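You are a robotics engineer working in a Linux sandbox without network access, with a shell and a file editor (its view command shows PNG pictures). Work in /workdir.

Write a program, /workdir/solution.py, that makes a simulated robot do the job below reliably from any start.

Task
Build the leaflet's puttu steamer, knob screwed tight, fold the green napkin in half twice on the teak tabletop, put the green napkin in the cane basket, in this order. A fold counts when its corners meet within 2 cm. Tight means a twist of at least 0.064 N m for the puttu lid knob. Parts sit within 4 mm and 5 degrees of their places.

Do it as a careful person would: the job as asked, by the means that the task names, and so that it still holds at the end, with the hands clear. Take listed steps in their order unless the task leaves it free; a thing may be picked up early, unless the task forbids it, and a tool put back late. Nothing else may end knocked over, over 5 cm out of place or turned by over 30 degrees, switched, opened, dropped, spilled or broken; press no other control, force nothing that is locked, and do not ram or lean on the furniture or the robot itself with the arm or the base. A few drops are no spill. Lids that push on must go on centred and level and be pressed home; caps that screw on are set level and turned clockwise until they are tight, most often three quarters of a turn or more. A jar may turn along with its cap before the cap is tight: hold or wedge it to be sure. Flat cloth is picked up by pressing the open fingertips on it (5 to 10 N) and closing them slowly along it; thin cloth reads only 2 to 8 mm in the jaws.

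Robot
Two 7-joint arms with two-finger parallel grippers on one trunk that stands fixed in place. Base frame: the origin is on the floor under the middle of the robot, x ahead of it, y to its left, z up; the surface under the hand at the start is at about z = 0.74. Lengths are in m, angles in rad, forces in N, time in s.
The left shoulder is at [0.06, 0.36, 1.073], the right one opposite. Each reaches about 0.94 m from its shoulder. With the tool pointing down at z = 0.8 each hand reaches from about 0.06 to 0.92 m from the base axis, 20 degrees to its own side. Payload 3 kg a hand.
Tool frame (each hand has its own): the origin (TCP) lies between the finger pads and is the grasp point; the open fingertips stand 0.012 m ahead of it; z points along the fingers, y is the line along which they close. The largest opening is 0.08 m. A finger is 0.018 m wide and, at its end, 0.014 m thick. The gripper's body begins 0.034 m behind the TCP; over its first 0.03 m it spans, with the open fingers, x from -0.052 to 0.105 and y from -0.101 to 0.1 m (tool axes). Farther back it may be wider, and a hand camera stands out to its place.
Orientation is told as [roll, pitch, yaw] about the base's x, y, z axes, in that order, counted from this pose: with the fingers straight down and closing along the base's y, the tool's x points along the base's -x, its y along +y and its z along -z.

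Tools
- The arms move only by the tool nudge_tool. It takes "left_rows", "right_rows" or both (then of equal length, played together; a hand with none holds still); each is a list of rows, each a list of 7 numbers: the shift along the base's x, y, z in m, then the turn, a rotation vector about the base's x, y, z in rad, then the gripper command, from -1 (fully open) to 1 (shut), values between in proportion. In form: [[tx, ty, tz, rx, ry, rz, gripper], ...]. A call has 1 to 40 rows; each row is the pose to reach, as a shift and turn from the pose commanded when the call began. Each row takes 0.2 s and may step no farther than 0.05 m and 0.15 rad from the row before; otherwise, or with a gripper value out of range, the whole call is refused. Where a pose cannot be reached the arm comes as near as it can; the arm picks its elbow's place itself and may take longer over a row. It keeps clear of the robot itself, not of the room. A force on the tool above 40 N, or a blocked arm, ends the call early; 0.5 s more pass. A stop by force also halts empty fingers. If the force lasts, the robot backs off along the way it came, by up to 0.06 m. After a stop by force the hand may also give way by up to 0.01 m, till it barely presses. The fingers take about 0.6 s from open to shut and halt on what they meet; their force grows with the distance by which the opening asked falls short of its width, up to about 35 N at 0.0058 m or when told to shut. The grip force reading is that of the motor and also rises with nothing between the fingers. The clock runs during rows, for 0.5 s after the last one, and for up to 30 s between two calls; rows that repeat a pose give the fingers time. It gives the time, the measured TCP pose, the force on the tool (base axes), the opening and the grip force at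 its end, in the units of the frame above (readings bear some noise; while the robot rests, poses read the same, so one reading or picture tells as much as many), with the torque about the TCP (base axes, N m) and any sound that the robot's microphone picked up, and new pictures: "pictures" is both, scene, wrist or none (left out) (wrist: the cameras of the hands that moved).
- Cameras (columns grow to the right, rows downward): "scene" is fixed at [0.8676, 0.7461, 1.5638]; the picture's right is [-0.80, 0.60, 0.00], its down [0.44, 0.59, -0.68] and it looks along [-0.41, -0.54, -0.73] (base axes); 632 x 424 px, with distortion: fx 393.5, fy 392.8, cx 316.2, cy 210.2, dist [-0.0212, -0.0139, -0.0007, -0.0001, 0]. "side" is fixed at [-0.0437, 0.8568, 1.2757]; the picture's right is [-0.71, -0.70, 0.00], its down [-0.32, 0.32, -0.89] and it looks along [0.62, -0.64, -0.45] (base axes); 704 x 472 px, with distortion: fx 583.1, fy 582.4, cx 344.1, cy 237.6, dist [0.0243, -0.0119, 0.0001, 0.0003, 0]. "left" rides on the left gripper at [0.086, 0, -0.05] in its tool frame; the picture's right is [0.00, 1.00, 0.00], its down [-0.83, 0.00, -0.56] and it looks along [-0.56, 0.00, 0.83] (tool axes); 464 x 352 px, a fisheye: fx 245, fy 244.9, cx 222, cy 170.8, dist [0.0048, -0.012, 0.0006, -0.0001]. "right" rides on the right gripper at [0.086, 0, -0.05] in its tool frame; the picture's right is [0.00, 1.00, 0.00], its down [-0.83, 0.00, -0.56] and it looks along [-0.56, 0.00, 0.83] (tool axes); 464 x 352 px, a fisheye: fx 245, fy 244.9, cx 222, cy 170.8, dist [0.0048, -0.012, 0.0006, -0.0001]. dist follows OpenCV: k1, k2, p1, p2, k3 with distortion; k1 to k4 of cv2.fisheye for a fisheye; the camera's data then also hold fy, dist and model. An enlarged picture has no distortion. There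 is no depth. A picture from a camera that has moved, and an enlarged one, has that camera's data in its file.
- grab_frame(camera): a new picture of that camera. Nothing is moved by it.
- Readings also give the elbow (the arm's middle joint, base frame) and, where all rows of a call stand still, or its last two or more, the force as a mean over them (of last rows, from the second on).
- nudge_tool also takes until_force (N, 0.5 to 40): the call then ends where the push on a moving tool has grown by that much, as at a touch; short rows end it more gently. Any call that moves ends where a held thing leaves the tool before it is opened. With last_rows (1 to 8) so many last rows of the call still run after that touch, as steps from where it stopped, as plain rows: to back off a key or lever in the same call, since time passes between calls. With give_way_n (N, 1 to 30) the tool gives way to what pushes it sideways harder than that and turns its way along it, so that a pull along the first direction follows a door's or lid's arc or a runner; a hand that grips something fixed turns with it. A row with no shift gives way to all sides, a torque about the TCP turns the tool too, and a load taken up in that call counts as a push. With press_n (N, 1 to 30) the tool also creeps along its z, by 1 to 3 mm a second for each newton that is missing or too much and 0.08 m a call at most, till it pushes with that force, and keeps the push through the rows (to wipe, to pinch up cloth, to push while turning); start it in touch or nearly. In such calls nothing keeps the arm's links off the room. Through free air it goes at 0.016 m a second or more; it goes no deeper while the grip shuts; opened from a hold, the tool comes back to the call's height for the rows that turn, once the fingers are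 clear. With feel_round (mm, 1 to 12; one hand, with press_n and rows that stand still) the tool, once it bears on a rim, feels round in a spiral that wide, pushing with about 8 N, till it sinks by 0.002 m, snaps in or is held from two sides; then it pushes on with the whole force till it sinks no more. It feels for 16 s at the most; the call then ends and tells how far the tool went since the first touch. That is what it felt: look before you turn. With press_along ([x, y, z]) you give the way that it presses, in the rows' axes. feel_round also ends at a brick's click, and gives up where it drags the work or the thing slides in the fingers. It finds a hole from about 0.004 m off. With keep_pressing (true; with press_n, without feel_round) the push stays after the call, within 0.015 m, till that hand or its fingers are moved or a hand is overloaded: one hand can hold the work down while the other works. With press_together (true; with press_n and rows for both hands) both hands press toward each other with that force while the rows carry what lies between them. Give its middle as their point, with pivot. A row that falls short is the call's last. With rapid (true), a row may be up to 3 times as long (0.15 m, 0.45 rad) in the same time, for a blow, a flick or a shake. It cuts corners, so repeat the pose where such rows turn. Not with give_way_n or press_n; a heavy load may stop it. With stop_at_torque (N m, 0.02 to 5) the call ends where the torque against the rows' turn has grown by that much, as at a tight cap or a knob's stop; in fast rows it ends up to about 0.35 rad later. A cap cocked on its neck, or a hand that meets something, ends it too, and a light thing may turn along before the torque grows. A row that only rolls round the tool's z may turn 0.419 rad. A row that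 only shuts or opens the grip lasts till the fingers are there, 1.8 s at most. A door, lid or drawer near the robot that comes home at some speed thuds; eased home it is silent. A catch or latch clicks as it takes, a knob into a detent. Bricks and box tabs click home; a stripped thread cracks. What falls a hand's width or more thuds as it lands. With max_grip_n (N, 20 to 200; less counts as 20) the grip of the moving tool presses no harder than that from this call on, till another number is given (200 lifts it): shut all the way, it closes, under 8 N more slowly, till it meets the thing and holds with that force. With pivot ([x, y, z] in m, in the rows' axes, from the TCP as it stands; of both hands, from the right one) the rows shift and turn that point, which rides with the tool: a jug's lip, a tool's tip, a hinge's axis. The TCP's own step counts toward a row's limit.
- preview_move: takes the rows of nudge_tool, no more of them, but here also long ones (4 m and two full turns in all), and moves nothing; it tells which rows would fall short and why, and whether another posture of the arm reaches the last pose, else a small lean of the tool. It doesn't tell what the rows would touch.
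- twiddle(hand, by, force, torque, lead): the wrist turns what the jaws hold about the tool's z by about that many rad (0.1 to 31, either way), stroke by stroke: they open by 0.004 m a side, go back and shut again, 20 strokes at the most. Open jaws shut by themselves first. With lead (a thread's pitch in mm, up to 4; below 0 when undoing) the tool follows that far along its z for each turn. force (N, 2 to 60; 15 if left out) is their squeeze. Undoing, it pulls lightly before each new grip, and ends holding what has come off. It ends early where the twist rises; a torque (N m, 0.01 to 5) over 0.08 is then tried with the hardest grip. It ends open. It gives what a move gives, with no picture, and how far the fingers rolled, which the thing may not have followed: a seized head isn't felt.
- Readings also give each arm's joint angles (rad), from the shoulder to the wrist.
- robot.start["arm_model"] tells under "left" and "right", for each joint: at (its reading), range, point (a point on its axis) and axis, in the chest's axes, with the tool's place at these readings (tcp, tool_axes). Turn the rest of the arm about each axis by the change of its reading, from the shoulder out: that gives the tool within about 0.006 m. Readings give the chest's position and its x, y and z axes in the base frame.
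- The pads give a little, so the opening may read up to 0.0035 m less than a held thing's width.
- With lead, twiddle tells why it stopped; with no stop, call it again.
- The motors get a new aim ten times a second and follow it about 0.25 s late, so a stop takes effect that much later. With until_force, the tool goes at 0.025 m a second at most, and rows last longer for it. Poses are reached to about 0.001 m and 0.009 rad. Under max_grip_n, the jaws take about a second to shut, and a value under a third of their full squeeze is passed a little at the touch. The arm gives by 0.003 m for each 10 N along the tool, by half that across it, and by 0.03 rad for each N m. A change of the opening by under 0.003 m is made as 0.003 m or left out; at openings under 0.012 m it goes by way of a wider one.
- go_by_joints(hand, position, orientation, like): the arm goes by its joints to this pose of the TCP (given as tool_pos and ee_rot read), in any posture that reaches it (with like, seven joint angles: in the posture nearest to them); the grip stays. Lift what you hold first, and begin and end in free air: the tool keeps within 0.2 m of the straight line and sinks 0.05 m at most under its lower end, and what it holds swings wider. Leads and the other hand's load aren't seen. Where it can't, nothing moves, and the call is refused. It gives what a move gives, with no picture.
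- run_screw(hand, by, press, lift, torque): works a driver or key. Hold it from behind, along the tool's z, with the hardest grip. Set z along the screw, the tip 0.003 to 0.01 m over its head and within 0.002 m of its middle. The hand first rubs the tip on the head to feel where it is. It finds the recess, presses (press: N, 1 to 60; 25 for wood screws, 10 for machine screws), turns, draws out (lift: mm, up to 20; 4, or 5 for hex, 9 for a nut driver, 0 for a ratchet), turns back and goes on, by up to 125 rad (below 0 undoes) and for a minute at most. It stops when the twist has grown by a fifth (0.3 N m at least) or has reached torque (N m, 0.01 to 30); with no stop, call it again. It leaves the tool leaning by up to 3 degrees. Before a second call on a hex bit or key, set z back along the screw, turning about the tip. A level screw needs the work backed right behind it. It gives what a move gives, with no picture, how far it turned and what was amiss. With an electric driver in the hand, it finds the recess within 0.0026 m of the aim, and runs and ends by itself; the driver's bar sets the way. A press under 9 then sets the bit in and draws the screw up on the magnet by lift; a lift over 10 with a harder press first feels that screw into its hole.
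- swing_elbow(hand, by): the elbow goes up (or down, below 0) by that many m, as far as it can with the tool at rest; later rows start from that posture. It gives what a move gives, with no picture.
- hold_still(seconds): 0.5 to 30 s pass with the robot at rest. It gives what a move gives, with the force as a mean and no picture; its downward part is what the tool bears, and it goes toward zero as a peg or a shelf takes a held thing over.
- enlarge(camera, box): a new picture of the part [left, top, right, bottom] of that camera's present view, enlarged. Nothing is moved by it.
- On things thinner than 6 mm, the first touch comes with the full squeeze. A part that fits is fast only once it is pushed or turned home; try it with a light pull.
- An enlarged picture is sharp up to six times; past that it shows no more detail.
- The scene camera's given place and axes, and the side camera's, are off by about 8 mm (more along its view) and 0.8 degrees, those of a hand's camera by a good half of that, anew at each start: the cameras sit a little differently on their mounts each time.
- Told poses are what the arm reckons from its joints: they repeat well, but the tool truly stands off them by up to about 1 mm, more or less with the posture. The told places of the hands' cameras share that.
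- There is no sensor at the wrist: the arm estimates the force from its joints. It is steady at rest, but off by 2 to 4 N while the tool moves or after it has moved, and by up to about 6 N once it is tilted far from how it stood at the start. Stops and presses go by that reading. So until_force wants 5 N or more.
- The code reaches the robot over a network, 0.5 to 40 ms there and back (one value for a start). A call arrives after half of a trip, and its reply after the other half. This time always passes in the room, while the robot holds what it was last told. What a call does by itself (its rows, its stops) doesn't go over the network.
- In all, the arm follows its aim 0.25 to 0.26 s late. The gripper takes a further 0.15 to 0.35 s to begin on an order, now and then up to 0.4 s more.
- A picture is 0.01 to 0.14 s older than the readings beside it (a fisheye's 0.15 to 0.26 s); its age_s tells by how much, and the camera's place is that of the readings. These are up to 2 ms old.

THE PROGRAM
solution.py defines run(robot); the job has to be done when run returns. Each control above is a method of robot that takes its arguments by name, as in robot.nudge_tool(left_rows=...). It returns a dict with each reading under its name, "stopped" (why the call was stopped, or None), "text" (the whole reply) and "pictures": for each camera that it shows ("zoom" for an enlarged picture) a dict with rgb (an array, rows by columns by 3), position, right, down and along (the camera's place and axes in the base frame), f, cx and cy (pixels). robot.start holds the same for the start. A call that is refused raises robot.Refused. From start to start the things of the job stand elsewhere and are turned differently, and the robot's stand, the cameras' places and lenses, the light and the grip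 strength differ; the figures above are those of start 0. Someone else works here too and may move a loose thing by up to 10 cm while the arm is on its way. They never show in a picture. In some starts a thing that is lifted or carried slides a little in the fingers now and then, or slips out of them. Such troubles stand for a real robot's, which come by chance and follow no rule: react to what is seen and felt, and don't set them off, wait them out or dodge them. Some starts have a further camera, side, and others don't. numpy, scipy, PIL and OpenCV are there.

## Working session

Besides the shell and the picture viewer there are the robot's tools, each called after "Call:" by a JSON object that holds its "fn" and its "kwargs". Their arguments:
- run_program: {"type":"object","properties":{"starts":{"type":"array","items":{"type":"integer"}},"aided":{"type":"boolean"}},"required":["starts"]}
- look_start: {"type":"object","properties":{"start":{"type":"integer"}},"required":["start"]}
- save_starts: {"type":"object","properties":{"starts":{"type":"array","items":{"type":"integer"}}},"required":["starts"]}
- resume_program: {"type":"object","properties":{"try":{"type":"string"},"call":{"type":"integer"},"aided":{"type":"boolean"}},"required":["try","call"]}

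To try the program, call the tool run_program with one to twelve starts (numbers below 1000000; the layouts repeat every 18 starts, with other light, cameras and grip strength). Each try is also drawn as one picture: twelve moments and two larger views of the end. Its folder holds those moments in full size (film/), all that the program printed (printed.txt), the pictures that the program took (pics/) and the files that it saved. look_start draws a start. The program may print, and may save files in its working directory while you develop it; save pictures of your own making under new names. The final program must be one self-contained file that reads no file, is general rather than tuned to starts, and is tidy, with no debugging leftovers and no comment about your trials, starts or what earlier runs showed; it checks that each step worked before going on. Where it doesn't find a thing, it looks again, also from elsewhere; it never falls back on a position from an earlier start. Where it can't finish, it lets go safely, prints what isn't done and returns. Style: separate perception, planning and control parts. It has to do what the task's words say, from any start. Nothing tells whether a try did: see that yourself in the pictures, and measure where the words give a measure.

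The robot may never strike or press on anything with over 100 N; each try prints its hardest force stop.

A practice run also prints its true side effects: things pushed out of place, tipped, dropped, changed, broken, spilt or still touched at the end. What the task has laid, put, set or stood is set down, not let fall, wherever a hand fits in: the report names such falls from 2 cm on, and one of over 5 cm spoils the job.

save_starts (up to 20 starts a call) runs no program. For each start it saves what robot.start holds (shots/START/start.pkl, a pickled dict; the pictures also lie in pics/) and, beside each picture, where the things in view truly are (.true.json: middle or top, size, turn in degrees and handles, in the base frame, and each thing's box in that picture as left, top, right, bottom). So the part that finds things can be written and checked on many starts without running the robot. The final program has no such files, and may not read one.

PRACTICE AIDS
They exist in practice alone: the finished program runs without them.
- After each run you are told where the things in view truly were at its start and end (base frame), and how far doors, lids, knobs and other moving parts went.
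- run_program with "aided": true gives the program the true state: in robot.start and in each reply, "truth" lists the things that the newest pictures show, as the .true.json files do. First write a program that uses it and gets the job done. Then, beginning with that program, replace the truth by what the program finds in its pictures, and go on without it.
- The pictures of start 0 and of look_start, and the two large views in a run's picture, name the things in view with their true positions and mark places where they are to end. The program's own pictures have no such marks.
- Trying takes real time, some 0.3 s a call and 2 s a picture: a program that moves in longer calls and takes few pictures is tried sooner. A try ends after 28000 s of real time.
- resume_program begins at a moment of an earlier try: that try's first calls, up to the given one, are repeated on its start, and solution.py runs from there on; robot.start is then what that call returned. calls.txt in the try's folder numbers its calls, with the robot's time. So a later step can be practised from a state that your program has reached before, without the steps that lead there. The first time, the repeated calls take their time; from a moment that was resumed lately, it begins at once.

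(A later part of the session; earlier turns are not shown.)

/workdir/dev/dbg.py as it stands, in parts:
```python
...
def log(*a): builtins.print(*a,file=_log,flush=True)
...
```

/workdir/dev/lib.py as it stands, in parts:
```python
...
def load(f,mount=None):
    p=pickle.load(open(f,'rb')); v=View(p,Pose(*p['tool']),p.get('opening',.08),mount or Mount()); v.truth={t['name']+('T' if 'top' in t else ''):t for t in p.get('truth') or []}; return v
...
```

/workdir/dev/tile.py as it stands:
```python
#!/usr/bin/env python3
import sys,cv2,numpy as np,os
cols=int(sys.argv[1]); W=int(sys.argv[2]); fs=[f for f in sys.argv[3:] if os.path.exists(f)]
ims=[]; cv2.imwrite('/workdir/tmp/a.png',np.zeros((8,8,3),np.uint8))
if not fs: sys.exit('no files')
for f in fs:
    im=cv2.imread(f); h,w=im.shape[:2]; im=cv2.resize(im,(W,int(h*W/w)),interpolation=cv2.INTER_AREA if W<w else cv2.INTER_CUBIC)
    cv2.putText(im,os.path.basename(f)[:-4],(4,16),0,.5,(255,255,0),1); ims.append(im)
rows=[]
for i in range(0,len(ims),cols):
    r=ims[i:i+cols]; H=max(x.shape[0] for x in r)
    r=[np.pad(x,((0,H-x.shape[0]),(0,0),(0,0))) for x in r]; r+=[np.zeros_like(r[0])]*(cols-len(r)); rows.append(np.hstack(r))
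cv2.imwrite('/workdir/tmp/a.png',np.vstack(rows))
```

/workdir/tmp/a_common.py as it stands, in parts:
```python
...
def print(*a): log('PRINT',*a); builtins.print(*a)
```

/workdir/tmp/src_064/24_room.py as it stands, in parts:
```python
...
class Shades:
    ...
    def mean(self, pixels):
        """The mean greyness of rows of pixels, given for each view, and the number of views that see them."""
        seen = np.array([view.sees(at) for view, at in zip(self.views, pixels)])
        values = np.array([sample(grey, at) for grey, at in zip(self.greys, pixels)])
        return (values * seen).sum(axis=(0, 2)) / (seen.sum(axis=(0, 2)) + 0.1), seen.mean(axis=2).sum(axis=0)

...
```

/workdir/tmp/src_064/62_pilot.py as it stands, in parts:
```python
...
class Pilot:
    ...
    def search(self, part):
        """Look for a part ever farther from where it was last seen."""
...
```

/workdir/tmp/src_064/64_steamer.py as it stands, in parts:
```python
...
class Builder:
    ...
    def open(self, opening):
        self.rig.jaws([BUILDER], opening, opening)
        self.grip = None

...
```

```bash
cd /workdir && cat > tmp/s1.py <<'E'
import sys,glob,pickle,re,numpy as np
def C(d,n): return np.array(pickle.load(open('%s/%s.vw'%(d,n),'rb'))['truth']['green napkin']['own_corners'])
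u=lambda a:np.array([np.cos(np.radians(a)),np.sin(np.radians(a)),0])
for d in glob.glob('runs/046_start*')+glob.glob('runs/053_start*'):
    L=[l for l in open(d+'/log.txt') if l.startswith(('LOOK',' PLAN'))]
    for i,l in enumerate(L[:-1]):
        if 'PLAN stow' in l and L[i+1].startswith('LOOK'):
            a,b=float(re.search(r'pick (-?\d+)',l)[1]),float(re.search(r'ang (-?\d+)',l)[1]); print(d,l[6:27])
            for n,t in ((L[i-1].split()[1],a),(L[i+1].split()[1],b)):
                c=C(d,n); o=c.mean(0)*[1,1,0]+[0,0,.741+.005*(t is b)]
                print('   ',*['(%3.0f,%3.0f,%2.0f)'%tuple(1000*np.array([-u(t),u(t+90),[0,0,1]])@(p-o)) for p in c])
E
python tmp/s1.py; grep -n "^#5[5-9][0-9] " runs/064_start198/trace.txt | sed -n '/carry_out/p' | sed -n '/work_jaws\|brush\|lower/p' | cut -c1-330 | tail -6;  grep -n "LOOK n1[01]" runs/064_start198/log.txt | cut -c1-140
```

```text
runs/046_start147 stow span 0.148 pick 
    ( 16,-22, 0) (-22,  5, 0) (  4, 12, 2) (  2,  5, 0)
    (-28,-139,-5) (-15,135,-5) ( 34,120,-5) (  8,-116,-5)
runs/046_start148 stow span 0.156 pick 
    (-14, 17, 0) ( 11,  3, 0) ( 10,-13, 1) ( -7, -6,12)
    (-12, 21, 0) (  9,  8, 0) (  9,-19, 1) ( -6,-10,10)
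runs/046_start161 stow span 0.140 pick 
    (-12,  8, 0) (  6,  7, 5) ( 18,  3, 3) (-12,-18, 7)
    (-48,  3,-5) ( 23,  5,-5) ( 31, -5,-5) ( -6, -3,-5)
runs/046_start156 stow span 0.151 pick 
    (  6,-22, 0) (-36,-12,-1) ( 17, 24, 0) ( 13,  9, 0)
    ( 16,-25, 1) (-29,-13, 0) ( 15, 35, 0) ( -3,  3, 0)
runs/046_start145 stow span 0.140 pick 
    (-18, 13, 0) (  9, 10, 2) ( 19, -3, 1) (-11,-20, 0)
    (-18, 13, 0) (  8,  9, 2) ( 25, -6, 0) (-14,-16, 1)
runs/053_start166 stow span 0.158 pick 
    (  6,-11, 4) ( -7,-16, 0) ( -6, 13, 1) (  6, 14, 2)
    (  3,-20, 2) ( -3,-14, 0) ( -2, 23, 0) (  2, 12,10)
runs/053_start177 stow span 0.000 pick 
    (  7, -8, 2) (  4, -1, 7) ( -2, -2,17) ( -8, 11, 2)
    (  4,-11, 7) (  4,  4, 6) (-16, -3,12) (  8, 10, 1)
runs/053_start179 stow span 0.000 pick 
    (  4,  3, 2) ( -1,  1, 1) ( -6, -5,15) (  4,  1,12)
    (  5, 33, 0) (-51,-28, 0) ( 19, -1,13) ( 26, -4, 6)
runs/053_start162 stow span 0.149 pick 
    ( -0, -9,13) (  6, -1,12) ( -6,  7, 0) (  0,  2, 0)
    (  1,  8, 3) (-20,-32, 1) ( 13, 12, 3) (  6, 12, 0)
569:#569 t=962.9 nudge_tool play follow<lower<carry_out<carry_out<improve {'left_rows': 16, 'right_rows': 16} l p [0.6784, 0.0739, 0.7576] r [0.002, 0.007, 3.014] w 0.0023 gf 31.4 F [-1.4, 0.9, 0.0] T [-0.04, -0.1, -0.05] r p [0.3663, 0.1151, 0.758] r [-0.002, -0.004, -0.134] w 0.0023 gf 31.6 F [-1.6, -0.4, 0.2] T [0.01, -0.07, 
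573:#573 t=966.8 nudge_tool play work_jaws<smooth_out<carry_out<carry_out<improve {'left_rows': 6, 'right_rows': 6} l p [0.6813, 0.0945, 0.7542] r [0.009, 0.007, 3.012] w 0.0445 gf 0.2 F [-2.7, -1.3, 4.6] T [-0.04, -0.13, -0.04] r p [0.3697, 0.1364, 0.754] r [-0.009, -0.007, -0.131] w 0.0445 gf 0.7 F [-0.4, -0.9, 3.9] T [-0.17, 
589:#589 t=991.5 nudge_tool play work_jaws<pinch<pinch<carry_out<carry_out {'left_rows': 9, 'right_rows': 9} l p [0.6586, 0.0944, 0.7547] r [-0.05, -0.148, -1.681] w 0.0049 gf 6.9 F [1.4, 1.1, 9.9] T [-0.02, 0.02, -0.14] r p [0.6428, -0.0435, 0.754] r [0.045, -0.003, 1.457] w 0.0053 gf 5.5 F [0.3, 0.8, 5.4] T [-0.01, -0.2, 0.0] 
594:#594 t=998.1 nudge_tool play follow<lower<carry_out<carry_out<fold_again {'left_rows': 18, 'right_rows': 18} l p [0.3834, 0.1257, 0.761] r [-0.033, -0.147, -1.682] w 0.0046 gf 6.3 F [-1.0, -0.4, -0.8] T [-0.05, 0.02, 0.03] r p [0.3683, -0.0144, 0.7597] r [0.039, -0.002, 1.457] w 0.0025 gf 30.8 F [-0.4, 0.4, 1.5] T [-0.03, -0
595:#595 t=999.6 nudge_tool play work_jaws<brush_out<brush<carry_out<carry_out {'left_rows': 5, 'right_rows': 5} l p [0.3638, 0.1281, 0.7618] r [-0.034, -0.147, -1.675] w 0.0401 gf 0.1 F [0.5, -1.2, -1.4] T [0.14, 0.0, -0.08] r p [0.3484, -0.0117, 0.7599] r [0.04, -0.002, 1.456] w 0.0403 gf 0.2 F [0.2, 0.8, -1.0] T [-0.17, 0.03,
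596:#596 t=1001.1 nudge_tool play follow<brush_out<brush<carry_out<carry_out {'left_rows': 5, 'right_rows': 5} l p [0.3234, 0.1322, 0.7612] r [-0.032, -0.148, -1.675] w 0.0401 gf 0.0 F [-0.6, -1.3, 0.0] T [0.06, 0.1, 0.02] r p [0.3084, -0.0078, 0.7604] r [0.04, -0.002, 1.456] w 0.0403 gf 0.0 F [-1.0, -0.6, -1.4] T [0.06, -0.14, 
150:LOOK n10 0.49 f1 1 [355, 182] d [4, 4, 348, 349, 350, 352] z [2, 0, 1, 1] #580 t976 real 2480
156:LOOK n11 0.23 f2 1 [189, 164] d [8, 11, 70, 71, 80, 81] z [-14, 4, 12, -8] #606 t1013 real 2693
```

```bash
cd /workdir && sed -n 1,207p src/30_napkin.py
```

```text
# ---------------------------------------------------------------------------
# Perception: the napkin
# ---------------------------------------------------------------------------

NAPKIN_SIDE = 0.36
HALF = NAPKIN_SIDE / 2
PLAID_STRIPE, PLAID_PERIOD = 0.011, 0.05
OUTLINE_STEP = 0.002
SQUARE = np.array([(1, -1), (1, 1), (-1, 1), (-1, -1)])
HEMS = HALF * np.linspace(np.roll(SQUARE, 1, axis=0), SQUARE, 6, axis=1)


@dataclass(frozen=True, eq=False)
class Tip:
    """A point of the outline that sticks out, the two edges that leave it, and how much it looks like a corner."""
    index: int
    p: np.ndarray
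    edges: np.ndarray
    likeness: float

    @property
    def may_be_corner(self):
        return self.likeness > 0.5 or self.edges[0] @ self.edges[1] > 0

    @property
    def inward(self):
        return unit(self.edges.sum(axis=0))


def is_green(warmth, yellowness):
    return (yellowness > 0.35) & (warmth < 0.3)


def napkin_patch(plan):
    green = plan.morph(plan.seen & is_green(plan.warmth, plan.yellowness), cv2.MORPH_OPEN, 0.003)
    body = largest_patch(plan.morph(green, cv2.MORPH_CLOSE, 0.021))
    if body.sum() * plan.step ** 2 < 0.004:
        raise StepFailed("the napkin is not in sight")
    return body


def rough_napkin(view):
    """Points round the napkin, wherever on the table the view shows it; none where it does not."""
    plan = whole_table(view)
    try:
        return plan.outline(napkin_patch(plan))[::10]
    except StepFailed:
        return np.empty((0, 3))


def green_share(view, points):
    colours = sample(view.colours, view.project(points))
    return np.mean(is_green(colours[:, WARMTH], colours[:, YELLOWNESS]))


def evenly_spaced(loop, spacing):
    loop = ndimage.gaussian_filter1d(loop, 1.0, axis=0, mode="wrap")
    loop = np.r_[loop, loop[:1]]
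    along = np.r_[0, np.cumsum(norm(np.diff(loop, axis=0)))]
    return np.stack([np.interp(np.arange(0, along[-1], spacing), along, values) for values in loop.T], axis=1)


class Napkin:
    """The napkin as it lies; its outline runs anticlockwise."""

    def __init__(self, plan, front):
        self.plan = plan
        body = napkin_patch(plan)
        cloth = plan.seen & (plan.warmth < LEAST_WARMTH) & plan.morph(body, cv2.MORPH_DILATE, 0.025) & (body | (plan.grid[..., 0] > front + 0.004))
        self.mask = largest_patch(plan.morph(cloth, cv2.MORPH_OPEN, 0.003) | body)
        self.share = self.mask.sum() * plan.step ** 2 / NAPKIN_SIDE ** 2
        self.whole = not (plan.morph(self.mask, cv2.MORPH_DILATE, 0.007) & ~np.pad(plan.seen[1:-1, 1:-1], 1)).any()
        self.stripes = np.clip(1.25 - 1.5 * plan.yellowness / np.percentile(plan.yellowness[body], 65), 0, 1) * self.mask
        self.outline = evenly_spaced(plan.outline(self.mask), OUTLINE_STEP)
        self.middle = plan.grid[self.mask].mean(axis=0)
        self.tangents = unit(np.roll(self.outline, -6, axis=0) - np.roll(self.outline, 6, axis=0))

    def run(self, index, steps):
        return np.take(self.outline, index + np.asarray(steps), axis=0, mode="wrap")

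    def tips(self):
        ahead, behind = np.roll(self.outline, -12, axis=0) - self.outline, np.roll(self.outline, 12, axis=0) - self.outline
        sharpness = np.where(np.cross(ahead, behind)[:, 2] > 0, (unit(ahead) * unit(behind)).sum(axis=1), -1)
        peaks = (sharpness > -0.85) & (sharpness == ndimage.maximum_filter1d(sharpness, 17, mode="wrap"))
        return [self.tip_at(i) for i in np.flatnonzero(peaks)]

    def tip_at(self, index):
        runs = [self.run(index, way * np.arange(3, 24)) for way in (1, -1)]
        edges = np.array([unit(run[-8:].mean(axis=0) - run[:8].mean(axis=0)) for run in runs])
        first, second = (run.mean(axis=0) for run in runs)
        meeting = first + edges[0] * np.linalg.lstsq(edges.T, second - first, rcond=None)[0][0]
        point = meeting if norm(meeting - self.outline[index]) < 0.006 else self.outline[index]
        return Tip(index, point, edges, self.corner_likeness(point, edges))

    def corner_likeness(self, point, edges):
        """How well the plaid at a tip matches that of a corner which lies flat (1 at best)."""
        u, v = np.meshgrid(*[np.arange(0.003, 0.056, 0.002)] * 2)
        patch = point + u[..., None] * edges[0] + v[..., None] * edges[1]
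        stripes, inside = self.plan.at(self.stripes, patch), self.plan.at(self.mask, patch)
        best = 0.0
        for first, second in itertools.product(np.arange(0.021, 0.039, 0.002), repeat=2):
            pattern = np.maximum(np.abs(u - first) < PLAID_STRIPE / 2, np.abs(v - second) < PLAID_STRIPE / 2)
            best = max(best, np.corrcoef(pattern.ravel(), stripes.ravel() + 1e-9 * u.ravel())[0, 1])
        return best * inside.mean() * np.clip(2 - 2 * abs(edges[0] @ edges[1]) / 0.8, 0, 1)

    def hem(self):
        """For each point of the outline, whether a stripe keeps beside it as it does along a hem."""
        depths = np.arange(0.006, 0.056, 0.002)
        across = self.plan.at(self.stripes, self.outline[:, None] + depths[:, None] * np.cross(UP, self.tangents)[:, None])
        across = ndimage.median_filter(across, size=(17, 1), mode="wrap")
        likeness = np.array([across[:, np.abs(depths - margin) < 0.0035].mean(axis=1) - 2 * across[:, np.abs(depths - margin) > 0.009].mean(axis=1)
                             for margin in (0.022, 0.025, 0.032, 0.035)])
        steady = ndimage.grey_opening(likeness, size=(1, 23), mode="wrap").max(axis=0) > 0.3
        return ndimage.grey_closing(steady, size=13, mode="wrap")

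    def is_folded(self, times):
        """Whether the outline is the rectangle that so many folds leave and, if there are any, no flap lies on top."""
        sides = bounding_rectangle(self.outline)[1]
        expected = vec(NAPKIN_SIDE if times < 2 else HALF, NAPKIN_SIDE if times < 1 else HALF)
        fits = self.share * NAPKIN_SIDE ** 2 > (0.88, 0.88, 0.8)[times] * sides.prod() and (sides > 0.87 * expected).all() and (sides < expected + 0.022).all()
        return bool(fits and (times == 0 or Plaid(self).broken_share < 0.03))

    def corners_round(self, facing):
        """The corners of a folded napkin, anticlockwise; the first two end the side that faces the x of that frame."""
        middle = bounding_rectangle(self.outline)[0]
        middle = frame(middle.p, heading(facing.R[:, 0]) + wrap(4 * (heading(middle.R[:, 0]) - heading(facing.R[:, 0]))) / 4)
        corners = []
        for signs in SQUARE:
            local = (middle.inverse() @ self.outline)[:, :2] * signs
            depths = local.max(axis=0) - local
            beside = [(depths[:, 1 - axis] > 0.008) & (depths[:, 1 - axis] < 0.045) & (depths[:, axis] < 0.06) for axis in (0, 1)]
            corners.append([*(signs * [np.percentile(local[near, axis], 75) if near.any() else local[:, axis].max() for axis, near in enumerate(beside)]), 0])
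        return middle @ np.array(corners)


class Plaid:
    """The stripes on the napkin's upper face. Cloth coordinates run along them from a crossing near the middle."""

    def __init__(self, napkin):
        plan, wave = napkin.plan, 2 * np.pi / PLAID_PERIOD
        points, weights = plan.grid[napkin.mask][::11], napkin.stripes[napkin.mask][::11]
        angles = np.radians(np.arange(180))
        strength = np.abs((weights - weights.mean()) @ np.exp(1j * wave * points[:, :2] @ [np.cos(angles), np.sin(angles)]))
        self.napkin, self.frame = napkin, frame(napkin.middle, angles[np.argmax(strength[:90] + strength[90:])])
        self.steps = np.arange(-0.23, 0.23, 0.002)
        local = np.dstack([*np.meshgrid(self.steps, self.steps, indexing="ij"), np.zeros((len(self.steps),) * 2)])
        stripes = plan.at((napkin.stripes - 0.3).clip(0) * plan.morph(napkin.mask, cv2.MORPH_ERODE, 0.013), self.frame @ local)
        self.warp = np.zeros_like(local)
        for axis, along in enumerate(((1, 9), (9, 1))):
            phases = ndimage.gaussian_filter(ndimage.grey_opening(stripes, along) * np.exp(-1j * wave * local[..., axis]), 8, truncate=8)
            self.warp[..., axis] = (np.angle(phases.sum()) + np.angle(phases / phases.sum())) / wave

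    def warp_at(self, local):
        cells = np.clip(np.round((local[..., :2] - self.steps[0]) / 0.002).astype(int), 0, len(self.steps) - 1)
        return self.warp[cells[..., 0], cells[..., 1]]

    def coordinates(self, points):
        local = self.frame.inverse() @ points
        return (local + self.warp_at(local))[..., :2]

    def broken_share(self):
        """The share of the face where the pattern is broken, as by a flap that lies on top."""
        napkin, plan = self.napkin, self.napkin.plan
        local = self.frame.inverse() @ plan.grid
        warp = np.dstack([cv2.GaussianBlur(self.warp_at(local)[..., axis] * napkin.mask, (0, 0), 25) for axis in (0, 1)])
        coordinates = local[..., :2] + warp / (cv2.GaussianBlur(napkin.mask * 1.0, (0, 0), 25)[..., None] + 1e-9)
        off_stripe = np.abs((coordinates + PLAID_PERIOD / 2) % PLAID_PERIOD - PLAID_PERIOD / 2).min(axis=2)
        wrong = np.where(napkin.stripes > 0.5, off_stripe > 0.009, (off_stripe < 0.002) & (napkin.stripes < 0.3))
        return plan.morph(wrong & plan.morph(napkin.mask, cv2.MORPH_ERODE, 0.011), cv2.MORPH_OPEN, 0.003).sum() / napkin.mask.sum()


class Sheet(Plaid):
    """A napkin that lies about flat, measured by its plaid.

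    `shortfall` tells, for points all round the hem, how much cloth is missing there because it is turned over or under.
    """

    def __init__(self, napkin):
        super().__init__(napkin)
        outline, middles = self.coordinates(napkin.outline), []
        for axis in (0, 1):
            reaches = vec(*(np.percentile(way * outline[way * outline[:, axis] > np.abs(outline[:, 1 - axis]), axis], 80) for way in (1, -1)))
            middles.append(min((-0.005, 0.005), key=lambda shift: np.sqrt(np.abs(reaches - (HALF + shift, HALF - shift))).sum()))
        self.centre = np.array(middles)
        self.seen = cKDTree(outline - self.centre)

    def place(self, coordinates):
        """Where the cloth with these coordinates, counted from the napkin's middle, lies or would lie if it were flat."""
        local = np.insert(self.centre + coordinates, 2, 0.0, axis=-1)
        return self.frame @ (local - self.warp_at(local - self.warp_at(local)))

    def shortfall(self, coordinates):
        return self.seen.query(coordinates)[0]

    def lack(self, coordinates):
        """The way from the nearest point of the outline to these coordinates."""
        return coordinates - self.seen.data[self.seen.query(coordinates)[1]]

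    def gaps(self):
        """The shortfalls along each of the four hems."""
        return self.shortfall(HEMS)
```

```bash
cd /workdir/runs/064_start201; python ../../dev/tile.py 6 320 n02.png n03.png n04.png n05.png n06.png n07.png n08.png n09.png n10.png n11.png n12.png n13.png n14.png n15.png n17.png n18.png ../064_start198/n11_s.png ../064_start204/n08_s.png
```

```text
(no output)
```

View /workdir/tmp/a.png

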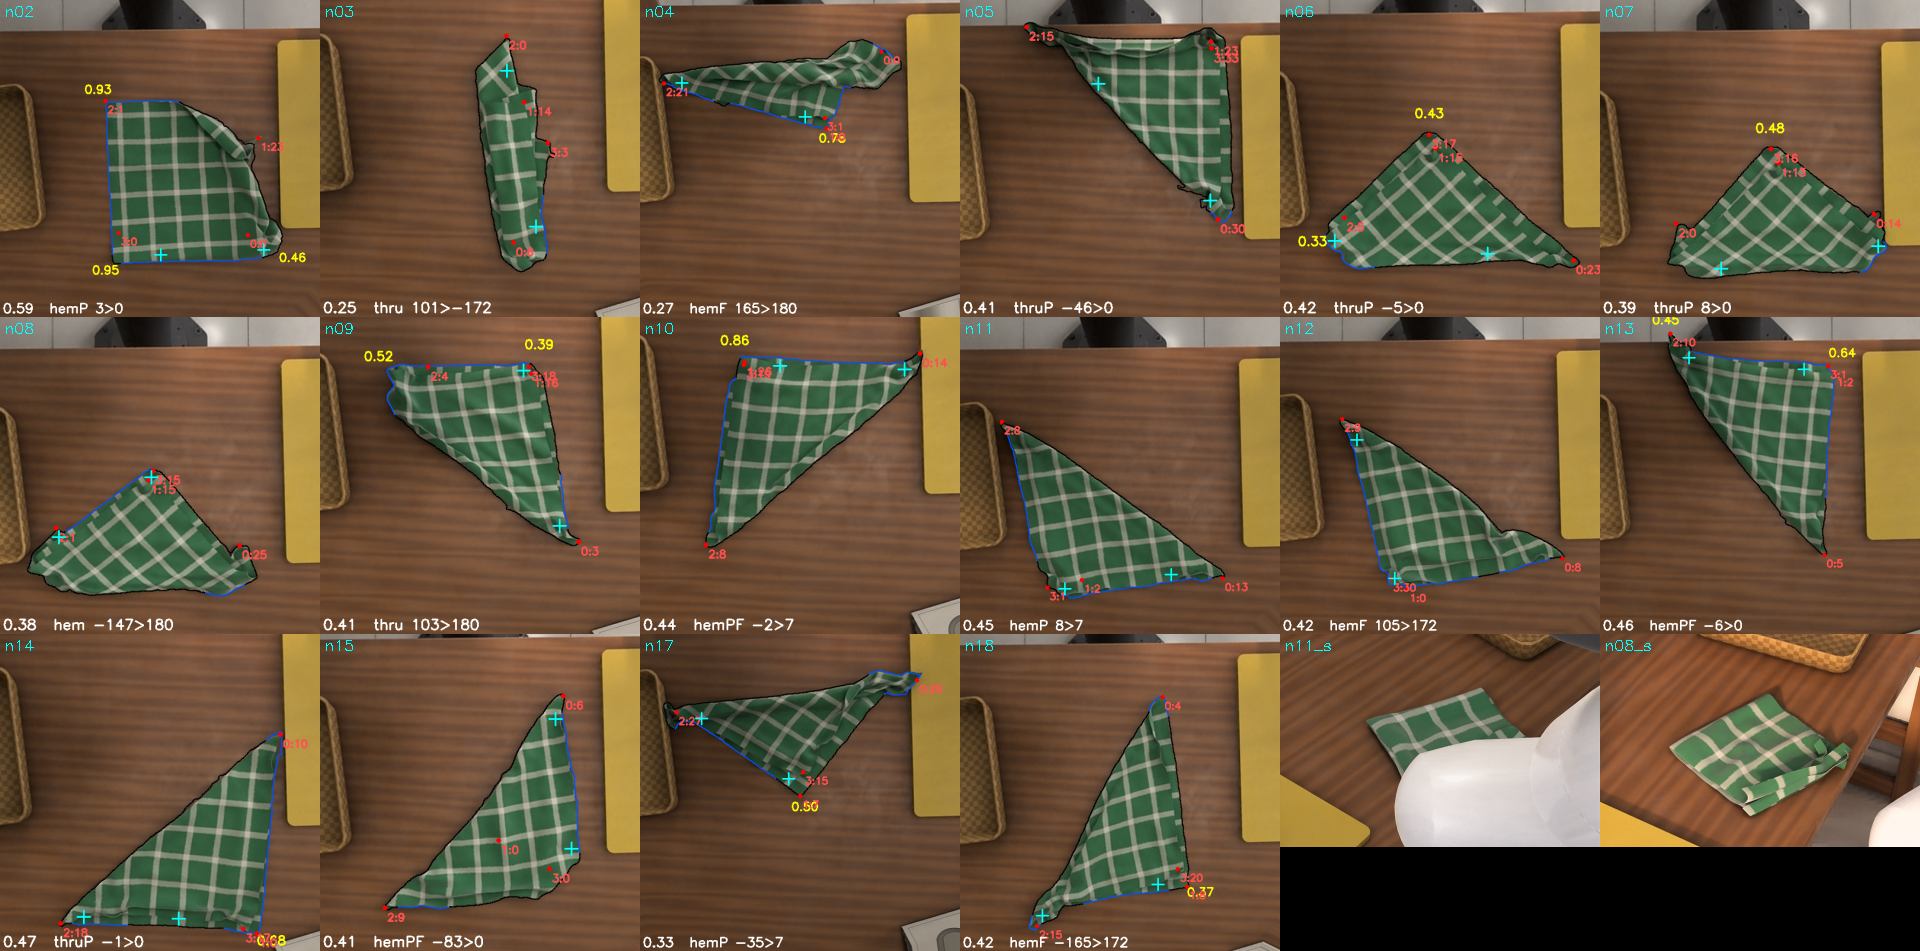

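```bash
cd /workdir && ls src tmp/*.py | head -100 && wc -l src/*.py
```

```text
tmp/24_new.py
tmp/24_new2.py
tmp/a_common.py
tmp/c_common.py
tmp/cl_short.py
tmp/cop.py
tmp/crop.py
tmp/d.py
tmp/d1.py
tmp/d2.py
tmp/d3.py
tmp/dbgk.py
tmp/dry.py
tmp/e.py
tmp/e1.py
tmp/e2.py
tmp/e3.py
tmp/e4.py
tmp/e_asm.py
tmp/e_b1.py
tmp/e_c2.py
tmp/e_c3.py
tmp/e_c4.py
tmp/e_cloth.py
tmp/e_f1.py
tmp/e_fold.py
tmp/e_k2.py
tmp/e_k3.py
tmp/e_k4.py
tmp/e_k5.py
tmp/e_s1.py
tmp/e_s2.py
tmp/e_s3.py
tmp/e_t1.py
tmp/e_w.py
tmp/f_common.py
tmp/k_common.py
tmp/lay.py
tmp/p_common.py
tmp/q.py
tmp/q2.py
tmp/s1.py
tmp/saved.py
tmp/sheet.py
tmp/slab.py
tmp/t1.py
tmp/t2.py
tmp/t3.py
tmp/t4.py
tmp/t5.py
tmp/t6.py
tmp/t7.py
tmp/t8.py
tmp/t9.py
tmp/wt.py

src:
00_geometry.py
10_camera.py
20_shapes.py
22_fit.py
24_room.py
30_napkin.py
40_kinematics.py
42_clearance.py
44_grasps.py
46_lays.py
47_spreading.py
48_folding.py
60_rig.py
62_pilot.py
64_steamer.py
66_cloth.py
90_main.py
   119 src/00_geometry.py
   122 src/10_camera.py
   146 src/20_shapes.py
    90 src/22_fit.py
   277 src/24_room.py
   207 src/30_napkin.py
    54 src/40_kinematics.py
   184 src/42_clearance.py
   195 src/44_grasps.py
   267 src/46_lays.py
   140 src/47_spreading.py
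   181 src/48_folding.py
   118 src/60_rig.py
   145 src/62_pilot.py
   281 src/64_steamer.py
   264 src/66_cloth.py
    19 src/90_main.py
  2809 total
```

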